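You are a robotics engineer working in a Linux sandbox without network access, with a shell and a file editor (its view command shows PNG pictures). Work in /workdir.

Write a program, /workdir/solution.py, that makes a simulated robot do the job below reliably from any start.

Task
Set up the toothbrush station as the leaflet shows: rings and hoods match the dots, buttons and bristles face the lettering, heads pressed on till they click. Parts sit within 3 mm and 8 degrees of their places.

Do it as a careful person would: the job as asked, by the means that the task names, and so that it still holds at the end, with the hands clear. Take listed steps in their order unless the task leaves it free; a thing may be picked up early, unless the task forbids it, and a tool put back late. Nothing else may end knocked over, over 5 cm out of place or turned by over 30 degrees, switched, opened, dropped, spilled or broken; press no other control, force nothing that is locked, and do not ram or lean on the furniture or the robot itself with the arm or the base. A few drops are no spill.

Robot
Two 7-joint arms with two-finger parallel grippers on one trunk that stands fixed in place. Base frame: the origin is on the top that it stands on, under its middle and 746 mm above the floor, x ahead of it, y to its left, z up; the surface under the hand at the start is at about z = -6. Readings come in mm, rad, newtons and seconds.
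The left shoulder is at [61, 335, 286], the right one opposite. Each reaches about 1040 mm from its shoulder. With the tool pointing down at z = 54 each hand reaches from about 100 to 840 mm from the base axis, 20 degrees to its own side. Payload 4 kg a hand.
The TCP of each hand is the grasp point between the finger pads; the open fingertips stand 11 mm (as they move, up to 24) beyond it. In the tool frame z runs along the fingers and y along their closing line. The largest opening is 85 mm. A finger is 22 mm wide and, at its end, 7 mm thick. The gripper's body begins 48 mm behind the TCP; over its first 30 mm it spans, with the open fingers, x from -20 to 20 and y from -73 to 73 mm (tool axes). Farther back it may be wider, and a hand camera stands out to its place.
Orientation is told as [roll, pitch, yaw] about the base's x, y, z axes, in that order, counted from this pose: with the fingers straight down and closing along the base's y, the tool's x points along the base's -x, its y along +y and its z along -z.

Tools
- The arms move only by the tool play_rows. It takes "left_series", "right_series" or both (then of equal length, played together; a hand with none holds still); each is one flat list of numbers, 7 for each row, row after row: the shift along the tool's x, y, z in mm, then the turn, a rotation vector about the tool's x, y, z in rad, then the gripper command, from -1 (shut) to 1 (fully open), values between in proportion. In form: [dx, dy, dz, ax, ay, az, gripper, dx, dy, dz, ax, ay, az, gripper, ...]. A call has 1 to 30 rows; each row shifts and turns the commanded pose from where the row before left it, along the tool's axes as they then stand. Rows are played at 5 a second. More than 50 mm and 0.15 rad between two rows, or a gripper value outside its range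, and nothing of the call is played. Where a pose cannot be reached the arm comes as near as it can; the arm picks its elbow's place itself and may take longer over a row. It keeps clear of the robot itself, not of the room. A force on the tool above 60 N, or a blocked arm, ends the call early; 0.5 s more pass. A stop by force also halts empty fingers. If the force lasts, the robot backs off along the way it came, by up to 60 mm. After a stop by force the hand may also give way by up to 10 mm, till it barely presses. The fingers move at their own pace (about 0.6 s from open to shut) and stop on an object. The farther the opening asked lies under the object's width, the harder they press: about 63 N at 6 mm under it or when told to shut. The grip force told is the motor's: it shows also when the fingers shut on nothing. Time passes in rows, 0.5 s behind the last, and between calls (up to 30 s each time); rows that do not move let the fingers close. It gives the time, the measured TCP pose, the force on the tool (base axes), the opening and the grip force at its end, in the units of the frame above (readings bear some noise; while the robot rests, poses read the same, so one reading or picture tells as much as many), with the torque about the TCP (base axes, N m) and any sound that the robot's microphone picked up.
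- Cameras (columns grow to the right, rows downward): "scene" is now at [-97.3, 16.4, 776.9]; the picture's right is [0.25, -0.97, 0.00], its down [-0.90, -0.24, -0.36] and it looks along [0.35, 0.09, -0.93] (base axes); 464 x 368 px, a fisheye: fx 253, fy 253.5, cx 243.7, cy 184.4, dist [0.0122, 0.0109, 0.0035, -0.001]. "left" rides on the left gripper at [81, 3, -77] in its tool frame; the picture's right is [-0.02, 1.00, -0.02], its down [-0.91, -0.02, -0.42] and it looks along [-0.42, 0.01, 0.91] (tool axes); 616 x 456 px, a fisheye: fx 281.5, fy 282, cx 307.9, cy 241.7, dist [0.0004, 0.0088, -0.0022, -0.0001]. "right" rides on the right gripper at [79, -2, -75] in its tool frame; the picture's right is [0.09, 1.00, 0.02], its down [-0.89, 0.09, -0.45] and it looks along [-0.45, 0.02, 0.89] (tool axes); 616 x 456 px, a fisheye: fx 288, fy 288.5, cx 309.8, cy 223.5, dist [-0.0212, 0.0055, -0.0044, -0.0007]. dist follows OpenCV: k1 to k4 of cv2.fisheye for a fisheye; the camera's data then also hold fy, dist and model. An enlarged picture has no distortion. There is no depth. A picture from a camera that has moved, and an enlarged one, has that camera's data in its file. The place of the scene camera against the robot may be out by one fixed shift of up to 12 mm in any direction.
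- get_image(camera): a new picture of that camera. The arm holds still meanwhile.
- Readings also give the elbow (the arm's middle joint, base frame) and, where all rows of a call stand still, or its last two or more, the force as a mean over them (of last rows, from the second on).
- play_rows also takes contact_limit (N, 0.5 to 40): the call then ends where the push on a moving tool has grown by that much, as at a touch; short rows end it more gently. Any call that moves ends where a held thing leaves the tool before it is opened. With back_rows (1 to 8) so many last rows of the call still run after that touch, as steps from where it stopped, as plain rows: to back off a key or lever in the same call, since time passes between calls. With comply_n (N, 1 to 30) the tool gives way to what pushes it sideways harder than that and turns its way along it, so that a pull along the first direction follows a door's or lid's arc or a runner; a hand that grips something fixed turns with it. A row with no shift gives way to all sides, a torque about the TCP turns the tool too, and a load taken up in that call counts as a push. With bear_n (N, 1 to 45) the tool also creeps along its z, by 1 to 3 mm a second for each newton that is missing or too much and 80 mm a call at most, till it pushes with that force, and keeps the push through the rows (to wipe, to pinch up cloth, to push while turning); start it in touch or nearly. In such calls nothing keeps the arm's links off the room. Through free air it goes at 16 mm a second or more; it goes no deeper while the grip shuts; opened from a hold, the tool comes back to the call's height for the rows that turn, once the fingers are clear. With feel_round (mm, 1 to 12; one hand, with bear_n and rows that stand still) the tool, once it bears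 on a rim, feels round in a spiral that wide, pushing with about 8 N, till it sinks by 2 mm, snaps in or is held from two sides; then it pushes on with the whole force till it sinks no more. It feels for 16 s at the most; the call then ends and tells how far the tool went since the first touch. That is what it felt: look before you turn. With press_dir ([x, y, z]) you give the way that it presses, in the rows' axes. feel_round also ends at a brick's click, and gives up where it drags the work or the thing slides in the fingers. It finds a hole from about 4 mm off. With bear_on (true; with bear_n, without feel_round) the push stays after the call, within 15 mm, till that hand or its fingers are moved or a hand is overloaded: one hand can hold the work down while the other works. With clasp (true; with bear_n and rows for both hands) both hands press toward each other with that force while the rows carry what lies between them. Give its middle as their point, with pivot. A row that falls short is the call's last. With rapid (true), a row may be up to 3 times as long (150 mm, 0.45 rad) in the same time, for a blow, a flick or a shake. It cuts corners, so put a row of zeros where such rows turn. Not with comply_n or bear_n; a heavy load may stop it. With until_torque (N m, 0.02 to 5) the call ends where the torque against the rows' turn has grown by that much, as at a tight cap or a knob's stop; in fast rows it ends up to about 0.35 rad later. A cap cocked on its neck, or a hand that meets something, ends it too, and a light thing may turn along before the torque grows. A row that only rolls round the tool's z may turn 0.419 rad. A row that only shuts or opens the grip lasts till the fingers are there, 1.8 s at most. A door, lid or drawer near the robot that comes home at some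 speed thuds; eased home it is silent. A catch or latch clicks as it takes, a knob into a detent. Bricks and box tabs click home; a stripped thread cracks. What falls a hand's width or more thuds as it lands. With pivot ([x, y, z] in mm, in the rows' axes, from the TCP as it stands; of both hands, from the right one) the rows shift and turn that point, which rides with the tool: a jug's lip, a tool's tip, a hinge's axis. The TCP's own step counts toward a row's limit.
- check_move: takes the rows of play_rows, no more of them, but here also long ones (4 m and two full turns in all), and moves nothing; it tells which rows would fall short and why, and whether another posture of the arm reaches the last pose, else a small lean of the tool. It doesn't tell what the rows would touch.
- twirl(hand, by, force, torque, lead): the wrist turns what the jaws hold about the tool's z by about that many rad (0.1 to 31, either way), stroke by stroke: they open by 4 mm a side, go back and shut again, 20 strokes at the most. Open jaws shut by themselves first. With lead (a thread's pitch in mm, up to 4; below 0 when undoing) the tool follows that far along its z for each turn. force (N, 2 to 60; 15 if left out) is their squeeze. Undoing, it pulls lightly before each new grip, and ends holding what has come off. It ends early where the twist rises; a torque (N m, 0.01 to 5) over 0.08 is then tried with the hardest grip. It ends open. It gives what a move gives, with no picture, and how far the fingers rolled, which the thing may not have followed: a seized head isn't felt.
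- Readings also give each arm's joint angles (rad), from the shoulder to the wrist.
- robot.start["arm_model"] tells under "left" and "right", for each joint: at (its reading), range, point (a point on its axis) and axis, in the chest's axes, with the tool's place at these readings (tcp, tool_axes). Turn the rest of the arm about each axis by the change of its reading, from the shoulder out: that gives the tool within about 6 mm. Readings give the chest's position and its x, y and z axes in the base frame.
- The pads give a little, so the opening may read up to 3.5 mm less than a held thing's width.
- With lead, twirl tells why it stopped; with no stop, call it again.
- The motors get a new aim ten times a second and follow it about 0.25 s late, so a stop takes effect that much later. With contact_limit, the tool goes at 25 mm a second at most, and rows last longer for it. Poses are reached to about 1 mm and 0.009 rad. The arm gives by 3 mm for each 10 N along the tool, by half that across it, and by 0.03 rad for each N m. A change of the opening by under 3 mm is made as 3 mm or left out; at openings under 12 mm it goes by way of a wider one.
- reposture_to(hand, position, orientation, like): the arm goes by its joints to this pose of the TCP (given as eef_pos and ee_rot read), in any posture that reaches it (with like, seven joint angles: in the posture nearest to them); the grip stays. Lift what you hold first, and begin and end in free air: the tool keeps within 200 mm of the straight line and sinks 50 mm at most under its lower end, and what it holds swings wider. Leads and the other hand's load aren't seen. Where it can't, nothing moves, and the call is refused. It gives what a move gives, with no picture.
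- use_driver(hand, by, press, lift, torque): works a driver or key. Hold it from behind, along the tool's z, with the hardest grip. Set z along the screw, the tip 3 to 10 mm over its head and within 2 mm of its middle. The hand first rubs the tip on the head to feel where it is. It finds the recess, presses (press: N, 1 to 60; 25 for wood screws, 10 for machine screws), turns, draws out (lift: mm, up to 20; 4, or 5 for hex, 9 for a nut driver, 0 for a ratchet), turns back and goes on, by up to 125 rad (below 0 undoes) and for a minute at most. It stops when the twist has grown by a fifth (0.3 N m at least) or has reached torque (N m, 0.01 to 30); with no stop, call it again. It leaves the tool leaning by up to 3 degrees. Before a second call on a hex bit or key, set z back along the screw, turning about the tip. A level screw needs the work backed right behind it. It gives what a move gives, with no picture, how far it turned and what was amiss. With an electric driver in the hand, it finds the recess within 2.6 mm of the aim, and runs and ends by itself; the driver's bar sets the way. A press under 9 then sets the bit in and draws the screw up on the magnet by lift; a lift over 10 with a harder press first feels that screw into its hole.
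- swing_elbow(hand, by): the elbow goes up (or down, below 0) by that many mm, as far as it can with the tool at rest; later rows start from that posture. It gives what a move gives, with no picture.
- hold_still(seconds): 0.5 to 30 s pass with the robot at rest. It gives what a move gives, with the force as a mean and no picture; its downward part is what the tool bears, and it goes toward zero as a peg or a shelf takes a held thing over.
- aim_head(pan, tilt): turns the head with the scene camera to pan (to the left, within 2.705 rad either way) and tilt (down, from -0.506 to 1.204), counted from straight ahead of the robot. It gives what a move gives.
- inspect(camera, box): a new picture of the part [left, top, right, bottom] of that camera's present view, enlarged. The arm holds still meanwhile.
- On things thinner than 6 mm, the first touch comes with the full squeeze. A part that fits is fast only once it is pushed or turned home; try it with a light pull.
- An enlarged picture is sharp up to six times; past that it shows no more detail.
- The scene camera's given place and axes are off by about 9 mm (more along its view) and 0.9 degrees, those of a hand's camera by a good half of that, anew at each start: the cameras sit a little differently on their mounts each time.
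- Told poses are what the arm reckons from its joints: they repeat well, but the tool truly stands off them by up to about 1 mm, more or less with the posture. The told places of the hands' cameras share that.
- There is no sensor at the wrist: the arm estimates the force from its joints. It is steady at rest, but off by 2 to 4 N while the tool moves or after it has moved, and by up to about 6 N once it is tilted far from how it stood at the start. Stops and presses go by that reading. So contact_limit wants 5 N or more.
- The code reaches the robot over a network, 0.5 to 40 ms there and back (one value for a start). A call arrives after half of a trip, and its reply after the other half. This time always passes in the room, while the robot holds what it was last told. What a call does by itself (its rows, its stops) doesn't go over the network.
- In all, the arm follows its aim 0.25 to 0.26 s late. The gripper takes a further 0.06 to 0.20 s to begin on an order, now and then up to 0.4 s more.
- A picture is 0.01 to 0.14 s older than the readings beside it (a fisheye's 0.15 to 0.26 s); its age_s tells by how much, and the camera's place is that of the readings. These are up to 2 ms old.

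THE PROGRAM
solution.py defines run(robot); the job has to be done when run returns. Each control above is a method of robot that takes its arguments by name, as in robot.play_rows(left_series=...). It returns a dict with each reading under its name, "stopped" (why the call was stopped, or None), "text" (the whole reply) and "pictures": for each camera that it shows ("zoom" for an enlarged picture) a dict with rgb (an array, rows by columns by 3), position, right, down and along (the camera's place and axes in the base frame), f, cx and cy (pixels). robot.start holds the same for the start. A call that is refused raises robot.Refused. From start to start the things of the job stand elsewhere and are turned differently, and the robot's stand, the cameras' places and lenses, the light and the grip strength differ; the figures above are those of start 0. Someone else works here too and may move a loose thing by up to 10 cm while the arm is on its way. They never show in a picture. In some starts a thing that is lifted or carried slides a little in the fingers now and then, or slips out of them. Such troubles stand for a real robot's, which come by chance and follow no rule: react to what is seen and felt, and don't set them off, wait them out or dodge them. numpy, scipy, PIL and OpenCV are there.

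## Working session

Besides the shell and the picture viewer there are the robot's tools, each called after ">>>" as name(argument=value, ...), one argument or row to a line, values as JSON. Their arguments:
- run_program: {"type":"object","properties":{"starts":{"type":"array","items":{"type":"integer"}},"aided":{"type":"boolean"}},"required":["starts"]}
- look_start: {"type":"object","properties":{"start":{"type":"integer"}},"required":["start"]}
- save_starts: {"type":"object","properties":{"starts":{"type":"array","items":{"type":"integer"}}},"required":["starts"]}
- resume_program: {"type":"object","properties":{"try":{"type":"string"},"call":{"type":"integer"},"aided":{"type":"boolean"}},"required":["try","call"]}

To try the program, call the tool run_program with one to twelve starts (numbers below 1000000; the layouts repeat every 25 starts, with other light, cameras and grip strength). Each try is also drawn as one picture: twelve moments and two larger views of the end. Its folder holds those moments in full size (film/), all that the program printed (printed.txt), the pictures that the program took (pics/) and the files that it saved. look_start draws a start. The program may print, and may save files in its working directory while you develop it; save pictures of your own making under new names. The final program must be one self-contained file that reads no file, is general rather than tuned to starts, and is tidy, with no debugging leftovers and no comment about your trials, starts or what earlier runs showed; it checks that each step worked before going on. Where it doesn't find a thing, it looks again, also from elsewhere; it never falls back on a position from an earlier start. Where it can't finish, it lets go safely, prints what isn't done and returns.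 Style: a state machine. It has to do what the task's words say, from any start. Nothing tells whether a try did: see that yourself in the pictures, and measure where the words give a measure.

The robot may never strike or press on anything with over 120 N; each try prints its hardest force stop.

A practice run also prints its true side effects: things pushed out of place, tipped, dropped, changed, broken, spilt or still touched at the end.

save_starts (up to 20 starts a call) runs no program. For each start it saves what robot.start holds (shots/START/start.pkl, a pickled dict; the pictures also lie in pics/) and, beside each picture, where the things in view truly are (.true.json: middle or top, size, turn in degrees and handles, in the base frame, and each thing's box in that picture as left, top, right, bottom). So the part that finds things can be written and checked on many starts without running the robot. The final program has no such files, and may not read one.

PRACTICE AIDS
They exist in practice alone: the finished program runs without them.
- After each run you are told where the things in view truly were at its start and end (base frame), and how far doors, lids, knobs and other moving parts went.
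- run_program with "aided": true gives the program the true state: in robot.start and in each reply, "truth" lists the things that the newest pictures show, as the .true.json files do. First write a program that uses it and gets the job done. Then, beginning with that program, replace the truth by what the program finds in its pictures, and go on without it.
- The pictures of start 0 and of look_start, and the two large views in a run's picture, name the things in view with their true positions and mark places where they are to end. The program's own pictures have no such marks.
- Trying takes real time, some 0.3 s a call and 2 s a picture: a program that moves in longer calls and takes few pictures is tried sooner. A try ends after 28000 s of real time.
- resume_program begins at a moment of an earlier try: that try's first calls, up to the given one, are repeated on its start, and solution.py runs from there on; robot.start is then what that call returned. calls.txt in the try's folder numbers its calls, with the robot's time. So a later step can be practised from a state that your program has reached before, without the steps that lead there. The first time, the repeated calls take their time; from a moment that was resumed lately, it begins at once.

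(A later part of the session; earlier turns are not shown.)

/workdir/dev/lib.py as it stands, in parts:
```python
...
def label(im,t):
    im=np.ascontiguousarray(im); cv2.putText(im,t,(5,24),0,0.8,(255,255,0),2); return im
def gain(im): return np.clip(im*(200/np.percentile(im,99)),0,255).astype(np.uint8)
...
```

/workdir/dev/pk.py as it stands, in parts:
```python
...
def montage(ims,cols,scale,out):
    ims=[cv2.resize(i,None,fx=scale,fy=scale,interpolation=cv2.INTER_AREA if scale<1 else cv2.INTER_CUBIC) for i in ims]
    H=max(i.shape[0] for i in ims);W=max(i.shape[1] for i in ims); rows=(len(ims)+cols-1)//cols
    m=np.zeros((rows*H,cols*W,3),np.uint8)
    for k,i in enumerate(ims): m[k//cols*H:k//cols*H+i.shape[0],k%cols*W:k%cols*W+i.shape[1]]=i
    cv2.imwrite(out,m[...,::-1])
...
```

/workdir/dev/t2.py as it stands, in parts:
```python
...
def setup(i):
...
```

```bash
cd /workdir && cat src/g_hand.py src/h_arm.py src/i_plan.py
```

```text
# ---------------------------------------------------------------- the hand's body

FULL_OPENING = 85.0


def hand_pose(position, azimuth, tilt=0.0):
    """The tool pointing down with its camera toward azimuth; a tilt above 0 lowers the camera."""
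    return standing(position, azimuth) @ turn(Y * tilt) @ turn(X * np.pi)


def tip_reach(opening):
    """How far the fingertips stand beyond the TCP."""
    return np.sqrt(57.0 ** 2 - (opening / 2 - 6) ** 2) - 32.7


@functools.lru_cache(None)
def finger_solids(opening):
    inner, tip = opening / 2, tip_reach(opening)
    elbow = 69 - 7 * (opening / FULL_OPENING) ** 2
    solids = []
    for side in (-1, 1):
        def plate(half, *section):
            return np.array([(x, side * y, z) for x in (-half, half) for y, z in section])

        pad = side * inner, side * (inner + 7.5)
        solids += [
            Solid("pad", corners((-11, 11), pad, (tip - 38, tip - 3.5)), corners((-7.5, 7.5), pad, [tip])),
            Solid("back", plate(8, (inner + 7, tip - 3), (inner + 14, tip - 6), (inner + 14, tip - 40),
                                (inner + 7, tip - 40))),
            Solid("knuckle", plate(13.5, (inner + 1, tip - 38), (inner + 14, tip - 37), (inner + 30, tip - 43),
                                   (inner + 33, tip - 52), (inner + 1, tip - 52))),
            Solid("link", plate(19.5, (inner + 19, tip - 51), (inner + 24, tip - 44), (inner + 32, tip - 47),
                                (elbow + 6, -88), (elbow - 6, -94))),
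            Solid("link", plate(19.5, (inner + 1, tip - 40), (inner + 13, tip - 40), (inner + 14, tip - 48),
                                (20, -80), (7, -76)))]
    return solids


BODY_SOLIDS = [
    Solid("palm", corners((-19, 19), (-22, 22), [-49]), corners((-19, 19), (-42, 42), (-75, -100))),
    lathe("wrist", (-92, 38), (-260, 40), (-330, 48)),
    Solid("plug", corners((-58, -33), (-18, 18), (-83, -122))),
    Solid("camera", corners((62, 98), (-16, 16), (-76, -118))),
    Solid("visor", corners((30, 78), (-46, 46), (-133, -175)))]


@functools.lru_cache(None)
def hand_skin(opening):
    """Points all over the hand, in the tool's frame."""
    return np.vstack([solid.skin(8 if solid.paint == "link" else 4) for solid in finger_solids(opening)]
                     + [solid.skin(12) for solid in BODY_SOLIDS])
# ---------------------------------------------------------------- an arm

ROW_TIME = 0.2
TRAVEL_Z = 330.0
TOLD_ZERO = np.diag([-1.0, 1.0, -1.0])


class Halted(Exception):
    """A move ended before its goal."""


class Arm:
    """One arm with its hand camera. aim is the commanded pose of the tool, pose the measured one."""

    def __init__(self, robot, name):
        self.robot = robot
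        self.name = name
        model = robot.start["arm_model"][name]
        axes, points = np.array(model["axis"]), np.array(model["point"])
        self.shoulder = np.array(robot.start["chest position"]) + (*points[0, :2], points[1, 2])
        self.side = np.sign(self.shoulder[1])
        links = np.diff([points[1], points[3], points[5], model["tcp"]], axis=0)
        self.links = norm(links)
        self.senses = np.sign([axes[0, 2], 1, 1, 1, axes[4] @ links[1], 1, axes[6] @ links[2]])
        self.asked = FULL_OPENING
        self.read(robot.start)
        self.aim = self.pose
        picture = robot.start["pictures"][name]
        self.camera = Camera(name, picture)
        self.mount = inverse(self.pose) @ told_pose(picture)

    def read(self, reply):
        self.pose = shift(reply[f"{self.name}_eef_pos"])
        self.pose[:3, :3] = Rotation.from_euler("xyz", reply[f"{self.name}_ee_rot"]).as_matrix() @ TOLD_ZERO
        self.force = np.array(reply.get(f"{self.name}_mean force", reply[f"{self.name}_ft_force"]))
        self.opening = reply[f"{self.name}_opening"]
        self.squeeze = reply[f"{self.name}_gripper_force"]
        self.joints = np.array(reply[f"{self.name}_joint angles"]) * self.senses
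        self.text = reply["text"]

    def wrist(self, pose):
        """Where the wrist is at a pose of the tool, seen from the shoulder."""
        return pose[:3, 3] - pose[:3, 2] * self.links[2] - self.shoulder

    def posture(self, pose, strict=True):
        """The joint angles that reach a pose with the elbow straight up; if strict, None near a limit."""
        wrist = self.wrist(pose)
        upper, fore, _ = self.links
        span, pan = np.clip(norm(wrist), upper - fore + 1, upper + fore - 1), heading(wrist)
        lift = np.arccos(unit(wrist)[2]) - np.arccos((upper ** 2 + span ** 2 - fore ** 2) / (2 * upper * span))
        bend = np.arccos((span ** 2 - upper ** 2 - fore ** 2) / (2 * upper * fore))
        rest = inverse(turn(Z * pan) @ turn(Y * (lift + bend))) @ pose @ turn(Z * np.pi)
        twist, nod, roll = heading(rest[:, 2]), lean_of(rest), np.arctan2(rest[2, 1], -rest[2, 0])
        within = (norm(wrist[:2]) > 90 and abs(pan) < 2.6 and 0.35 < bend < 2.49 and abs(twist) < 2.2
                  and 0.15 < nod < 1.95 and abs(roll) < 2.95)
        return np.array([pan, lift, 0.0, bend, twist, nod, roll]) if within or not strict else None

    def reached(self, posture):
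        """The tool's pose at a posture with the elbow straight up."""
        pan, lift, _, bend, twist, nod, roll = posture
        upper, fore, tool = (shift(Z * length) for length in self.links)
        return (standing(self.shoulder, pan) @ turn(Y * lift) @ upper @ turn(Y * bend) @ fore
                @ turn(Z * twist) @ turn(Y * nod) @ tool @ turn(Z * (roll + np.pi)))

    def arc(self, start, goal):
        """Poses at travel height, from above start to above goal, that keep every joint in its range."""
        start, goal = at_height(start, TRAVEL_Z), at_height(goal, TRAVEL_Z)
        first, last = self.posture(start, strict=False), self.posture(goal, strict=False)
        change = last - first
        way = abs(change[0]) * max(norm(self.wrist(pose)[:2]) for pose in (start, goal))
        count = max(way / 40, norm((goal - start)[:3, 3]) / 35, abs(change[6] - change[0]) / 0.12, abs(change[4]) / 0.12)
        return [at_height(self.reached(posture), TRAVEL_Z) for posture in np.linspace(first, last, int(count) + 2)]

    def rows(self, poses, speed, turn_speed):
        """Rows that lead from the commanded pose through poses in straight lines."""
        rows, last = [], self.aim
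        for pose in poses:
            way, twist = pose[:3, 3] - last[:3, 3], rotvec(inverse(last) @ pose)
            count = int(max(norm(way) / speed, norm(twist) / turn_speed) / ROW_TIME) + 1
            for index in range(count):
                axes = (last @ turn(twist * index / count))[:3, :3]
                rows.append([*(way @ axes / count), *(twist / count)])
            last = pose
        return rows

    def series(self, rows):
        command = np.clip(2 * self.asked / FULL_OPENING - 1, -1, 1)
        return {f"{self.name}_series": [float(value) for row in rows for value in (*row, command)]}

    def play(self, rows, goal, **options):
        """Plays rows that end at goal. Returns whether the tool got there."""
        for first in range(0, len(rows), 30):
            reply = self.robot.play_rows(**self.series(rows[first:first + 30]), **options)
            self.read(reply)
            if reply["stopped"] or "out of reach" in self.text:
                self.aim = self.pose
                return False
        arrived = norm((goal - self.pose)[:3, 3]) < 15
        self.aim = goal if arrived else self.pose
        return arrived

    def can_follow(self, poses):
        """Whether the robot finds every pose of a way within reach and clear of itself."""
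        rows = self.rows(poses, np.inf, np.inf)
        try:
            return "every row is in reach" in self.robot.check_move(**self.series(rows))["text"]
        except self.robot.Refused:
            return False

    def move(self, *poses, speed=240.0, turn_speed=0.73, settle=0):
        if not self.play(self.rows(poses, speed, turn_speed) + [np.zeros(6)] * settle, poses[-1]):
            raise Halted(self.text)

    def trimmed(self, pose):
        """What to command so that the measured pose becomes this one."""
        return pose @ inverse(self.pose) @ self.aim

    def feel(self, pose, limit, speed=25.0):
        """Goes toward a pose till the push has grown by limit. Returns whether it got there."""
        goal = self.trimmed(pose)
        return self.play(self.rows([goal], speed, 0.3), goal, contact_limit=limit)

    def grip(self, opening):
        self.asked = opening
        self.play([np.zeros(6)], self.aim)

    def reposture(self, pose):
        """Goes to a pose by the joints, which brings the elbow up."""
        like = self.posture(pose) * self.senses
        angles = Rotation.from_matrix(pose[:3, :3] @ TOLD_ZERO).as_euler("xyz")
        reply = self.robot.reposture_to(hand=self.name, position=pose[:3, 3].tolist(), orientation=angles.tolist(),
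                                        like=like.tolist())
        self.read(reply)
        self.aim = self.pose if reply["stopped"] else pose
        if reply["stopped"]:
            raise Halted(self.text)

    def look(self, points):
        """A view of the room round these points."""
        lens = self.pose @ self.mount @ self.camera.correction
        reply = self.robot.inspect(camera=self.name, box=self.camera.box(apply(inverse(lens), points)))
        fingers = [solid.moved(self.pose) for solid in finger_solids(round(self.opening))]
        return View(self.camera, reply["pictures"]["zoom"], fingers)
# ---------------------------------------------------------------- choosing a grasp

TILTS = (0.0, -0.25, 0.25, -0.5, 0.5, -0.65, 0.65, -0.8, 0.8)
QUARTER = np.pi / 2

Grip = collections.namedtuple("Grip", "azimuth width point cost")
Move = collections.namedtuple("Move", "cost arm part spin grasp goal width opening")

SYMMETRY = {"timer": 24, "beaker": 24, "ring": 24, "tray": 2, "hood": 2, "handle": 1, "head": 1}
GRIPS = {
    "timer": [Grip(0, 24, (0, 0, 65), 0)],
    "beaker": [Grip(0, 53.5, (0, 0, 66), 0)],
    "ring": [Grip(0, 21.4, (0, 0, 4.4), 0)],
    "tray": [Grip(0, 32, (0, 0, 38), 0)],
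    "hood": [Grip(0, 22.5, (0, 0, 17), 0), Grip(QUARTER, 19.3, (0, 0, 17), 0)],
    "handle": [Grip(quarters * QUARTER, (29, 26)[quarters % 2] - narrowing, (0, 0, z), cost)
               for z, narrowing, cost in ((108, 0, 0), (119, 0.8, 1), (129, 2.2, 2)) for quarters in range(4)],
    "head": [Grip(side * QUARTER, 11.5, (0, 0, 63), 0) for side in (-1, 1)]
            + [Grip(azimuth, 15.5, (0, -4.25, 63), 4) for azimuth in (0, np.pi)],
}


class Prism:
    """The upright block with rounded corners that holds some points and all below them.

    berth is the room to be left round it for being known only roughly."""

    def __init__(self, points, berth=0.0):
        flat = points[:, :2].astype(np.float32)
        centre, size, angle = cv2.minAreaRect(flat)
        spare = max(size[0] * size[1] - cv2.contourArea(cv2.convexHull(flat)), 0)
        self.centre = np.array(centre)
        self.axes = turn(Z * np.radians(angle))[:2, :2]
        self.corner = min(np.sqrt(spare / (4 - np.pi)), min(size) / 2)
        self.core = np.array(size) / 2 - self.corner
        self.top = points[:, 2].max()
        self.berth = berth

    def beside(self, points):
        offsets = np.abs((points[..., :2] - self.centre) @ self.axes) - self.core
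        return norm(np.maximum(offsets, 0)) - self.corner - self.berth

    def gap(self, points):
        """The least room between the block and points; heights are known well and count double."""
        above = 2 * (points[:, 2] - self.top) - self.berth
        low = above < 30
        return np.maximum(self.beside(points[low]), above[low]).min(initial=30.0)


def crowding(points, prisms):
    """The cost of coming so near to things; infinite at a touch."""
    low, high = points[:, :2].min(0), points[:, :2].max(0)
    cost = 0.0
    for prism in prisms:
        if norm(prism.centre - np.clip(prism.centre, low, high)) < norm(prism.core) + prism.corner + prism.berth + 15:
            gap = prism.gap(points)
            if gap < 1.5:
                return np.inf
            cost += (max(14 - gap, 0) / 7) ** 2
    return cost


def route(arm, start, goal, body, prisms, floor):
    """Poses from above start to above goal, just so high that body (tool frame) passes over all things."""
    poses = arm.arc(start, goal)
    heights = []
    for pose in poses:
        points = apply(pose, body)
        rise = floor - points[:, 2].min()
        for prism in prisms:
            rise = max(rise, prism.top + 22 - points[prism.beside(points) < 40, 2].min(initial=np.inf))
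        while rise < 0 and arm.posture(shift(Z * rise) @ pose) is None:
            rise += 15
        heights.append(pose[2, 3] + rise)
    heights[0], heights[-1] = max(heights[0], start[2, 3]), max(heights[-1], goal[2, 3])
    heights = np.minimum(np.maximum.accumulate(heights), np.maximum.accumulate(heights[::-1])[::-1])
    steps = np.arange(len(poses))
    heights = (heights - 25 * np.abs(steps - steps[:, None])).max(1)
    return [at_height(pose, z) for pose, z in zip(poses, heights)]


def strain(arm, pose):
    """The cost of an arm's posture at a pose, to which it comes straight down; infinite out of reach."""
    postures = [arm.posture(at_height(pose, z)) for z in np.linspace(pose[2, 3], TRAVEL_Z, 4)]
    if any(posture is None for posture in postures):
        return np.inf
    _, _, _, bend, twist, _, roll = np.array(postures).T
    if np.ptp(roll) > 2:
        return np.inf
    return (4 * max(bend.max() - 2.3, 0) + 2 * max(0.9 - bend.min(), 0) + 2 * max(np.abs(roll).max() - 2.2, 0)
            + max(np.abs(twist).max() - 1.0, 0) + norm(arm.wrist(pose)) / 500)


def spins(kind):
    return [turn(Z * 2 * np.pi * index / SYMMETRY[kind]) for index in range(SYMMETRY[kind])]


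def cheapest(options, extra):
    """The (cost, option) that is least once extra(option) is added to the costs, or (inf, None)."""
    best = np.inf, None
    for cost, option in sorted(options, key=lambda entry: entry[0]):
        if cost >= best[0]:
            break
        best = min(best, (cost + extra(option), option), key=lambda entry: entry[0])
    return best


def plan_move(arm, part, goals, prisms, bound=np.inf):
    """The best Move by which an arm brings a part to one of the goal poses, or None."""
    best = None
    for tilt, grip in itertools.product(TILTS, GRIPS[part.kind]):
        cost = grip.cost + 3 * abs(tilt) + (tilt != 0)
        if cost >= bound:
            continue
        width = grip.width * part.scale
        shut = hand_skin(round(width))
        grasp = hand_pose(np.array(grip.point) * part.scale, grip.azimuth, tilt) @ shift(Z * (11 - tip_reach(width)))
        picks = []
        for spin in spins(part.kind):
            pick = part.pose @ spin @ grasp
            if abs(pick[2, 1]) > 0.3 or pick[2, 2] > -0.55:
                continue
            pick = shift(Z * max(part.points()[:, 2].min() + 2 - apply(pick, shut)[:, 2].min(), 0)) @ pick
            reach = strain(arm, pick) + 10 * abs(pick[2, 1])
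            picks += [(reach + extra, (spin, pick, round(width + room))) for room, extra in ((14, 0), (7, 0.7))]
        pick_cost, choice = cheapest(picks, lambda option: crowding(apply(option[1], hand_skin(option[2])), prisms))
        if cost + pick_cost >= bound:
            continue
        spin, pick, opening = choice
        grasp = inverse(part.pose @ spin) @ pick
        places = []
        for goal in goals:
            place = goal @ grasp
            reach = strain(arm, place)
            if reach < np.inf and abs(place[2, 1]) < 0.3 and place[2, 2] < -0.55:
                places.append((reach + 0.3 * abs(arm.posture(place)[6] - arm.posture(pick)[6]), goal))
        place_cost, goal = cheapest(places, lambda pose: crowding(apply(pose @ grasp, hand_skin(round(width + 7))), prisms))
        if cost + pick_cost + place_cost < bound:
            bound = cost + pick_cost + place_cost
            best = Move(bound, arm, part, spin, grasp, goal, width, opening)
    return best
```

```bash
cd /workdir && cat build.py dev/hook.py dev/e5.py dev/lib.py dev/t2.py dev/t4.py dev/show.py
```

```text
import glob,sys
parts=[open(f).read().rstrip('\n') for f in sorted(glob.glob('/workdir/src/*.py'))+sys.argv[1:]]
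open('/workdir/solution.py','w').write('\n\n\n'.join(parts)+'\n')
import pickle,time
_LOG=open('log.txt','w'); _N=[0,0]
np.set_printoptions(precision=2,suppress=True,linewidth=200)
def log(*a): print(*a,file=_LOG,flush=True)
class Spy:
    def __init__(s,robot):
        s._r=robot; s.start=robot.start; s.Refused=robot.Refused; s.truth=robot.start.get('truth')
    def __getattr__(s,k):
        f=getattr(s._r,k)
        def g(**kw):
            try: r=f(**kw)
            except s.Refused as e:
                log('   REFUSED',k,e); raise
            _N[0]+=1; s.last=r
            if r.get('pictures'): s.truth=r.get('truth')
            h=kw.get('hand') or ('left' if 'left_series' in kw else 'right')
            ex=[l for l in r['text'].split('\n') if l and not l.startswith(('t:','left_','right_','chest','head pan','left joints','right joints'))]
            if h+'_eef_pos' in r:
                o={a:b for a,b in kw.items() if 'series' not in a and a not in('position','orientation','like','hand')}
                log('   #%d %.1f'%(_N[0],r['t']),k[:4],len(kw.get(h+'_series',[]))//7,o or '',h[0],r[h+'_eef_pos'],r[h+'_ee_rot'],'F',r[h+'_ft_force'],'Tz',r[h+'_ft_torque'][2],'o',r[h+'_opening'],r[h+'_gripper_force'],'q',np.round(r[h+'_joint angles'],1).tolist(),r['stopped'] or '',ex or '')
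            elif k=='check_move' and 'every row' not in r['text']: log('   #%d'%_N[0],r['text'][:400])
            return r
        return g
_look=Arm.look
def _spy_look(self,points):
    v=_look(self,points); r=self.robot.last; c=dict(r['pictures']['zoom']); v.number=_N[0]
    c['rgb']=cv2.imencode('.png',c['rgb'])[1]
    pickle.dump(dict(cam=c,hand=self.name,pose=self.pose,opening=self.opening,truth=r.get('truth'),correction=self.camera.correction,white=self.camera.white,tag=getattr(self,'tag','')),open('v%04d.pkl'%_N[0],'wb'))
    log('   look #%d'%_N[0],getattr(self,'tag',''))
    return v
Arm.look=_spy_look
def ball(c,r): return np.array(c)+r*np.vstack([np.eye(3),-np.eye(3),corners((-.58,.58),(-.58,.58),(-.58,.58))])
def run(robot):
    robot=Spy(robot); t0=time.time()
    try: run2(robot)
    except Exception:
        import traceback; print(traceback.format_exc()[-900:]); log(traceback.format_exc())
    print('wall',time.time()-t0)
def run2(robot):
    arms=[Arm(robot,h) for h in('left','right')]; T={}
    for a in arms: a.move(at_height(a.aim,max(a.aim[2,3],310)),shift(np.array([320,a.side*335,350])-a.aim[:3,3])@a.aim)
    robot.aim_head(pan=0.0,tilt=1.05)
    for a in arms: a.reposture(hand_pose((260,a.side*335,350),0))
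    ST={}; st=None
    def tp(t): return standing([t['centre'][0],t['centre'][1],t['foot_top_z'][0]],np.radians(t['yaw']))@shift((0,1.75*('head' in t['name']),0))
    def park(a): 
        p=hand_pose((260,st.pose[1,3]+a.side*400,350),0)
        if norm(a.aim[:3,3]-p[:3,3])>5: a.reposture(p)
    for a in arms:
        V=[]; a.tag='cal'
        if st is None:
            a.move(*a.arc(a.aim,hand_pose((220,0,350),0,-0.42)),settle=2); V.append(a.look(ball((280,-50,25),250)))
            st=find_station(V[0],28)[0]; park(arms[1])
        C=st.point(DOTS.mean(0))
        for az,tilt,d in((-a.side*2.6,-0.1,330),(-a.side*1.57,0.25,380),(-a.side*1.57,-0.2,200),(-a.side*0.2,-0.42,210),(a.side*1.2,-0.1,330)):
            P=hand_pose((0,0,0),az,tilt); L=P@a.mount; P=shift(C-L[:3,2]*d-L[:3,3])@P
            a.move(*a.arc(a.aim,P),P,settle=2); V.append(a.look(ball(C,115)))
        s=Station(st.pose,st.scale)
        for r in(20,5): S=read_dots(V,s,r); e=calibrate(S,s)
        log('CAL',len(S),e,s.pose[:3,3],s.scale); ST[a.name]=st=s; cols=dot_colours(S)
        top=st.point([(x,-2,34) for x in(-50,0,50)])
        a.camera.white=np.median(np.vstack([tone_of(sample(v.rgb,v.project(top))) for v in V]),0)
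        a.move(at_height(a.aim,350)); park(a)
    pickle.dump({k:(s.pose,s.scale) for k,s in ST.items()},open('st.pkl','wb'))
    s=np.mean([x.scale for x in ST.values()]); parts=[]
    def add(tr):
        for t in tr:
            w=t['name'].split(); th=Thing(w[-1],s,tp(t),w[0] if w[-1] in('ring','hood') else None)
            if not any(p.kind==th.kind and norm(p.middle-th.middle)<5 for p in parts): parts.append(th)
    robot.get_image(camera='scene'); add(robot.truth); add(robot.start['truth'])
    for a in arms:
        for x in(150,330):
            for y in(-100,100): a.look(ball((x,a.aim[1,3]+y,0),140)); add(robot.truth)
    log([str(p) for p in parts])
    H=sorted([p for p in parts if p.kind=='handle'],key=lambda p:p.middle[1])
    rack=standing(np.mean([h.pose[:3,3] for h in H],0)-Z*5.5,heading(H[-1].middle-H[0].middle))
    fixed=[Prism(apply(rack,corners((-120,120),(-30,30),[25])),2),Prism(st.point(corners((-170,170),(-62,62),[34]))),Prism(outline(45,48),8),Prism(corners((-75,45),(-30,30),[110]),10),Prism(corners((-90,15),(-15,15),[800]),15)]
    fixed+=[Prism(outline(340,55,at=a.shoulder[:2]),5) for a in arms]+[Prism(st.point(corners((-260,260),(150+z*0.3,330),[z+50]))) for z in range(0,250,50)]
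    seats=[('timer',None,(72,-37,12)),('tray',None,(-30,-37,10))]+[('beaker',None,(x,0,10)) for x in(135,-135)]+[('handle',None,(x,28,8)) for x in COLUMNS[::-1]]
    for k,z in(('ring',128),('head',137),('hood',187)): seats+=[(k,c if k!='head' else None,(x,28-4.25*(k=='hood'),z)) for c,x in zip(cols,COLUMNS)]
    done=[]; hz=8
    while seats:
        seat=seats.pop(0); kind,col,pos=seat
        pos=np.array(pos,float)+Z*hz*(kind in('ring','head','hood'))
        best=None; t=time.time()
        for p in parts:
            if p.kind==kind and p.colour==col and p not in done:
                for a in arms:
                    o=arms[a is arms[0]]
                    pr=fixed+[Prism(so.points) for q in parts if q is not p and not(kind=='hood' and q.kind=='head' and norm((q.middle-st.point(pos))[:2])<12) for so in q.solids()]+[Prism(outline(800,100,at=(260,st.pose[1,3]+o.side*400)))]
                    g=ST[a.name].pose@shift(pos*s)
                    best=plan_move(a,p,[g@sp for sp in spins(kind)],pr,best.cost if best else np.inf) or best
        if not best: log('NO PLAN',kind,col); continue
        m=best; a=m.arm; p=m.part; park(arms[a is arms[0]])
        pick=p.pose@m.spin@m.grasp
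        log('==',p,a.name,'cost %.1f'%m.cost,'tilt %.2f'%(np.pi-lean_of(pick)),'w',m.width,m.opening,'grasp',m.grasp[:3,3],'plan %.1fs'%(time.time()-t))
        low=[q for q in fixed if q.top<300]+[Prism(so.points) for q in parts if q is not p for so in q.solids()]
        if np.abs(a.joints-a.posture(a.aim,False)).max()>0.5: a.reposture(a.aim)
        a.asked=m.opening; R=route(a,a.aim,pick,hand_skin(m.opening)[::3],low+[Prism(p.points())],110); t=time.time(); log('can',a.can_follow(R[::-3][::-1]+[pick]),time.time()-t)
        a.move(*R,settle=2); a.tag=kind+'_far'; a.look(ball(p.middle,110))
        up=p.points()[:,2].max()+8-apply(pick,hand_skin(m.opening))[:,2].min()
        a.move(shift(Z*up)@pick,speed=100,settle=2); a.tag=kind+'_pre'; a.look(ball(p.middle,norm(np.ptp(p.shape.points,axis=0))/2+8))
        c=[tp(t) for t in robot.truth if t['name'].endswith(str(p))]; c=min(c,key=lambda c:norm(c[:3,3]-p.pose[:3,3]))
        log('moved',c[:3,3]-p.pose[:3,3]); d=norm(c[:3,3]-p.pose[:3,3]); p.pose=c; pick=p.pose@m.spin@m.grasp
        if d>4: seats.insert(0,seat); a.move(R[-1]); a.move(*route(a,a.aim,m.goal@m.grasp,hand_skin(m.opening)[::3],low+[Prism(p.points())],110)); a.move(at_height(a.aim,TRAVEL_Z)); continue
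        if not a.feel(pick,8): log('BLOCKED')
        a.grip(m.width-{'beaker':5,'head':11,'handle':8}.get(kind,4)); a.move(a.aim,settle=2); a.tag=kind+'_grip'; a.look(ball(p.middle,norm(np.ptp(p.shape.points,axis=0))/2+8))
        if kind=='handle':
            tw=-wrap(yaw_of(p.pose)-yaw_of(rack),QUARTER); rel=wrap(yaw_of(p.pose)-yaw_of(rack),np.pi)
            if abs(rel)<1.15: tw=-rel
            log('twist',np.degrees(rel),np.degrees(tw))
            pv=shift(p.pose[:3,3]); s0=a.aim
            a.move(*[pv@turn(Z*tw*f)@inverse(pv)@s0 for f in(.33,.66,1)],turn_speed=0.4,settle=2)
            a.tag='twisted'; a.look(ball(rack[:3,3],140))
            a.move(shift(Z*35)@a.aim,speed=25,settle=2); a.tag='raised'; a.look(ball(rack[:3,3],140)); log([(t['centre'],t['yaw'],t['tilt']) for t in robot.truth if 'handle' in t['name']])
        else: a.move(shift(Z*20)@a.aim,speed=50)
        place=m.goal@m.grasp; entry={'ring':36,'head':26,'hood':28}.get(kind,34-pos[2])*s
        a.move(*route(a,a.aim,place,np.vstack([hand_skin(m.opening)[::3],apply(inverse(m.grasp),p.shape.points)]),low,100))
        a.move(shift(Z*(entry+25))@place,speed=100,settle=2); a.tag=kind+'_hover'; a.look(ball(m.goal[:3,3]+Z*entry,60))
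        held=a.pose@inverse(m.grasp); log('held',apply(held,p.shape.middle),[(t['centre'],t['yaw'],t['tilt']) for t in robot.truth if t['name'].endswith(str(p)) and norm(np.array(t['centre'])-apply(held,p.shape.middle))<40])
        a.move(a.trimmed(shift(Z*(entry+6))@place),speed=50); log('err',(a.pose-place)[:3,3],(a.aim-place)[:3,3])
        a.feel(shift(Z*-6)@place,8); log('contact',(a.pose-place)[:3,3])
        if kind=='head':
            for f in(15,30,44):
                a.play([np.zeros(6)]*6,a.aim,bear_n=f); a.aim=a.pose; log('bear',f,(a.pose-place)[:3,3])
        a.move(a.aim,settle=2); a.tag=kind+'_in'; a.look(ball(m.goal[:3,3]+Z*entry,50))
        a.grip(m.width+7); p.pose=m.goal; done.append(p)
        a.move(shift(Z*(up+5))@a.aim,speed=80,settle=2); a.tag=kind+'_after'; a.look(ball(p.middle,norm(np.ptp(p.shape.points,axis=0))/2+18))
        for t in robot.truth:
            if t['name'].endswith(str(p)) and norm((np.array(t['centre'])-p.middle)[:2])<25:
                r=apply(inverse(ST[a.name].pose),tp(t)[:3,3])/s; log('RESULT',p,r,pos,'yaw %.1f'%(t['yaw']-np.degrees(yaw_of(st.pose))),t['tilt'])
                if kind=='handle' and r[2]<20: hz=r[2]
        a.move(at_height(a.aim,TRAVEL_Z))
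    for a in arms: park(a)
    a=arms[1]; C=st.point((0,28,150)); a.tag='final'
    for az,tilt,d in((0.9,0.3,260),(2.6,-0.1,300)):
        P=hand_pose((0,0,0),az,tilt); L=P@a.mount; P=shift(C-L[:3,2]*d-L[:3,3])@P
        a.reposture(at_height(P,350)); a.look(ball(C,130))
    park(a)
import glob,pickle,sys,time
sys.path.insert(0,'/workdir/dev')
for _f in sorted(glob.glob('/workdir/src/*.py')): exec(compile(open(_f).read(),_f,'exec'))
from pk import montage
np.set_printoptions(precision=2,suppress=True,linewidth=200)
def raw(run):
    return [pickle.load(open(f,'rb')) for f in sorted(glob.glob(f'/workdir/runs/{run}/v*.pkl'))]
def survey(i):
    V=raw(f'007_start{i}')[:36]; cams={}
    for v in V:
        if 'dist' in v['cam']: cams.setdefault(v['hand'],Camera(v['hand'],v['cam']))
    views=[]
    for v in V:
        if 'dist' not in v['cam']:
            w=View(cams[v['hand']],v['cam']); w.tag=v['tag']; w.read=v['read']; views.append(w)
    truth={}
    for v in V:
        for t in v['truth']: truth[(t['name'],tuple(np.round(np.array(t['centre'])/6)))]=t
    T=[]
    for t in truth.values():
        if not any(u['name']==t['name'] and norm(np.array(u['centre'])-t['centre'])<4 for u in T): T.append(t)
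    return cams,views,T
_C={}
def load(run,tags=None,nums=None):
    out=[]
    for f in sorted(glob.glob(f'/workdir/runs/{run}/v*.pkl')):
        n=int(f[-8:-4])
        if nums is not None and n not in nums: continue
        d=pickle.load(open(f,'rb'))
        if tags is not None and not any(t in d['tag'] for t in tags): continue
        d['cam']['rgb']=cv2.imdecode(d['cam']['rgb'],1)
        c=Camera.__new__(Camera); c.name=d['hand']; c.correction=d['correction']; c.white=d['white']; c.bias=d.get('bias',np.zeros(3))
        v=View(c,d['cam'],[s.moved(d['pose']) for s in finger_solids(round(d['opening']))]); v.raw=d['cam']['rgb']; v.tag=d['tag']; v.number=n; v.truth=d['truth']; v.tool=d['pose']; v.opening=d['opening']; out.append(v)
    return out
def label(im,t):
    im=np.ascontiguousarray(im); cv2.putText(im,t,(5,24),0,0.8,(255,255,0),2); return im
def gain(im): return np.clip(im*(200/np.percentile(im,99)),0,255).astype(np.uint8)
def draw(v,things,blockers=(),crop=None,size=300,text=''):
    im=gain(v.raw); k=1; o=np.zeros(2)
    if crop is not None:
        u=v.project(crop); c=(u.min(0)+u.max(0))/2; h=np.ptp(u,axis=0).max()*0.6+6; k=size/(2*h); o=c-h
    else: k=size/im.shape[0]
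    im=cv2.warpAffine(v.raw,np.array([[k,0,-o[0]*k],[0,k,-o[1]*k]]),(size,size),flags=cv2.INTER_LINEAR); im=gain(im)
    for t in things:
        e=contour(t,v,blockers)
        for u,p in zip((v.project(e.points)-o)*k,e.painted): cv2.circle(im,tuple((u*8).round().astype(int).tolist()),6,(255,0,255) if p else(0,255,255),-1,cv2.LINE_AA,3)
    cv2.putText(im,text,(3,14),0,0.45,(255,255,0),1); return im
def tpose(t): return standing([t['centre'][0],t['centre'][1],t['foot_top_z'][0]],np.radians(t['yaw']))@shift((0,1.75*('head' in t['name']),0))
def tthing(t,s):
    w=t['name'].split(); return Thing(w[-1],s,tpose(t),w[0] if w[-1] in('ring','hood') else None)
from lib import *
def setup(i):
    cams,views,T=survey(i); pose,s,cor=pickle.load(open(f'/workdir/dev/cal{i}.pkl','rb'))
    for k,c in cams.items(): c.correction=cor[k]
    st=Thing('station',s,pose); views=[v for v in views if v.camera.name!='scene']
    top=st.point([(x,y,34) for x in(-160,-100,-50,0,50,100,160) for y in(54,)]+[(x,-2,34) for x in(-50,0,50)])
    for v in views:
        h=v.camera.name; P=shift(v.read[h+'_eef_pos']); P[:3,:3]=Rotation.from_euler('xyz',v.read[h+'_ee_rot']).as_matrix()@TOLD_ZERO
        v.screens=[so.moved(P) for so in finger_solids(85)]; v.settle(); v.raw=v.rgb.astype(np.uint8)
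    for h in('left','right'):
        cams[h].white=np.median(np.vstack([tone_of(sample(v.rgb,v.project(top)))[v.shows(top)] for v in views if v.camera.name==h]),0)
    return cams,views,T,st
from t2 import *
ims=[]
for run,s in(('010_start8',0.937),):
  for v in load(run,['_pre']):
    kind=v.tag.split('_')[0]
    th=min([tthing(t,s) for t in v.truth if kind in t['name']],key=lambda t:norm(v.project(t.middle)-308))
    bl=[so for t in v.truth for so in tthing(t,s).solids() if norm(tthing(t,s).middle-th.middle)>5]
    t0=time.time(); f=fit(th,[v],(3,3,0.5,0,0,0.1),bl); dt=time.time()-t0
    print(v.number,th,(f.pose-th.pose)[:3,3],round(np.degrees(wrap(yaw_of(f.pose)-yaw_of(th.pose))),1),np.array(agreement(f,[v],bl)),round(dt,3))
    ims.append(draw(v,[f],bl,f.points(),400))
montage(ims,4,1,'/workdir/pics/a.png')
from lib import *
a=sys.argv; nums=[int(x) for x in a[4:] if x.isdigit()] or None; tags=[x for x in a[4:] if not x.isdigit()] or None
montage([label(gain(v.raw),f'{v.number} {v.tag}') for v in load(a[1],tags,nums)],int(a[2]),float(a[3]),'/workdir/pics/a.png')
```

```bash
cd /workdir; cat dev/e7.py; ls runs/007_start0 | head -50; ls shots; ls shots/0
```

```text
def run(robot):
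    g=Rig(robot); h='left'; g.g[h]=-1
    def say(s,h,tag=''):
        r=s.r; print(tag[:3],r[h+'_eef_pos'],r[h+'_ee_rot'][2],'F',r[h+'_ft_force'],'T',r[h+'_ft_torque'],r[h+'_opening'],r['stopped'],end=' ')
    Rig.say=say
    def tr(): print([(t['centre'],t['yaw'],t['tilt']) for t in robot.get_image(camera=h)['truth'] if 'handle' in t['name'] and t['centre'][1]>100])
    p,R=g.pose(h); c=np.array([199,302.,8]); tr()
    p1=p-[0,0,12]; g.go(h,p1,R,step=3,still=2); tr()
    ax=np.array([np.cos(1.414),np.sin(1.414),0]); lp,lR=p1,R; k=0
    for cyc in range(7):
        rows=[]
        for j in range(8):
            k+=1; Q=Rot.from_rotvec(ax*0.06*np.sin(k*np.pi/4)).as_matrix()@rz(0.01*k)
            q=c+Q@(p-c)-[0,0,12]; rows+=list(lR.T@(q-lp))+list(Rot.from_matrix(lR.T@Q@R).as_rotvec())+[-1]; lp,lR=q,Q@R
        g.r=robot.play_rows(left_series=[float(v) for v in rows]); g.say(h,'tw'); tr()
    p,R=g.pose(h); g.go(h,p+[0,0,50],R,step=5,still=2); tr()
calls.txt
film
film.png
pics
printed.txt
solution.py
start.pkl
v001_scene.pkl
v002_sz.pkl
v003_sz.pkl
v004_sz.pkl
v005_survey_left.pkl
v006_survey_left.pkl
v007_raw_left.pkl
v008_survey_left.pkl
v009_survey_left.pkl
v010_raw_left.pkl
v011_survey_left.pkl
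v012_survey_left.pkl
v013_raw_left.pkl
v014_survey_left.pkl
v015_survey_left.pkl
v016_raw_left.pkl
v017_cal_left.pkl
v018_cal_left.pkl
v019_cal_left.pkl
v020_cal_left.pkl
v021_survey_right.pkl
v022_survey_right.pkl
v023_raw_right.pkl
v024_survey_right.pkl
v025_survey_right.pkl
v026_raw_right.pkl
v027_survey_right.pkl
v028_survey_right.pkl
v029_raw_right.pkl
v030_survey_right.pkl
v031_survey_right.pkl
v032_raw_right.pkl
v033_cal_right.pkl
v034_cal_right.pkl
v035_cal_right.pkl
v036_cal_right.pkl
0
1
2
25
26
27
28
29
3
30
31
32
33
34
4
5
53
55
6
7
78
8
80
9
pics
start.pkl
```

View /workdir/start0/pics/000_scene.png

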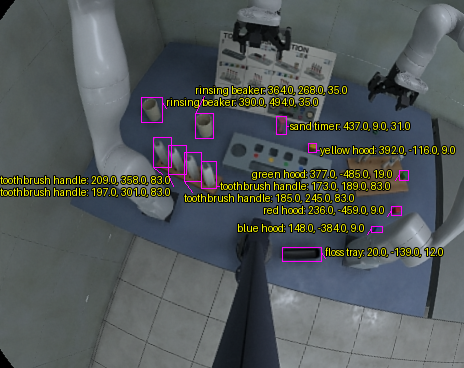

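```bash
cd /workdir/dev && cat pk.py && cat > t5.py <<'E'
from t2 import *
i=int(sys.argv[1])
cams,views,T,st=setup(i)
print([(t['name'],t['centre']) for t in T])
montage([label(gain(v.raw),f'{k} {v.tag} {v.camera.name}') for k,v in enumerate(views) if 'survey' in v.tag],4,0.65,'/workdir/pics/a.png')
print([(v.rgb.shape,round(v.focal)) for v in views])
E
python t5.py 5
```

```text
import sys,pickle,glob,numpy as np,cv2
def montage(ims,cols,scale,out):
    ims=[cv2.resize(i,None,fx=scale,fy=scale,interpolation=cv2.INTER_AREA if scale<1 else cv2.INTER_CUBIC) for i in ims]
    H=max(i.shape[0] for i in ims);W=max(i.shape[1] for i in ims); rows=(len(ims)+cols-1)//cols
    m=np.zeros((rows*H,cols*W,3),np.uint8)
    for k,i in enumerate(ims): m[k//cols*H:k//cols*H+i.shape[0],k%cols*W:k%cols*W+i.shape[1]]=i
    cv2.imwrite(out,m[...,::-1])
if __name__=='__main__':
    montage([pickle.load(open(f,'rb'))['cam']['rgb'] for f in sys.argv[3:]],int(sys.argv[1]),float(sys.argv[2]),'pics/a.png')
[('toothbrush handle', [261.0, 445.0, 76.0]), ('red ring', [430.0, -172.0, -1.0]), ('red hood', [301.0, -441.0, 18.0]), ('toothbrush handle', [268.0, 393.0, 76.0]), ('yellow ring', [303.0, -228.0, 8.0]), ('yellow hood', [212.0, -359.0, 8.0]), ('toothbrush handle', [275.0, 340.0, 76.0]), ('green ring', [191.0, -268.0, -1.0]), ('green hood', [205.0, -457.0, 8.0]), ('toothbrush handle', [282.0, 288.0, 76.0]), ('blue ring', [377.0, -227.0, 8.0]), ('blue hood', [223.0, -235.0, 4.0]), ('rinsing beaker', [433.0, 489.0, 31.0]), ('rinsing beaker', [338.0, 422.0, 31.0]), ('floss tray', [505.0, -220.0, 11.0]), ('sand timer', [179.0, -16.0, 29.0])]
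[((616, 616, 3), 421), ((616, 616, 3), 421), ((616, 616, 3), 421), ((616, 616, 3), 421), ((616, 616, 3), 421), ((616, 616, 3), 421), ((616, 616, 3), 421), ((616, 616, 3), 421), ((616, 616, 3), 498), ((616, 616, 3), 605), ((616, 616, 3), 456), ((616, 616, 3), 500), ((616, 616, 3), 484), ((616, 616, 3), 484), ((616, 616, 3), 484), ((616, 616, 3), 484), ((616, 616, 3), 484), ((616, 616, 3), 484), ((616, 616, 3), 484), ((616, 616, 3), 484), ((616, 616, 3), 493), ((616, 616, 3), 599), ((616, 616, 3), 450), ((616, 616, 3), 495)]
```

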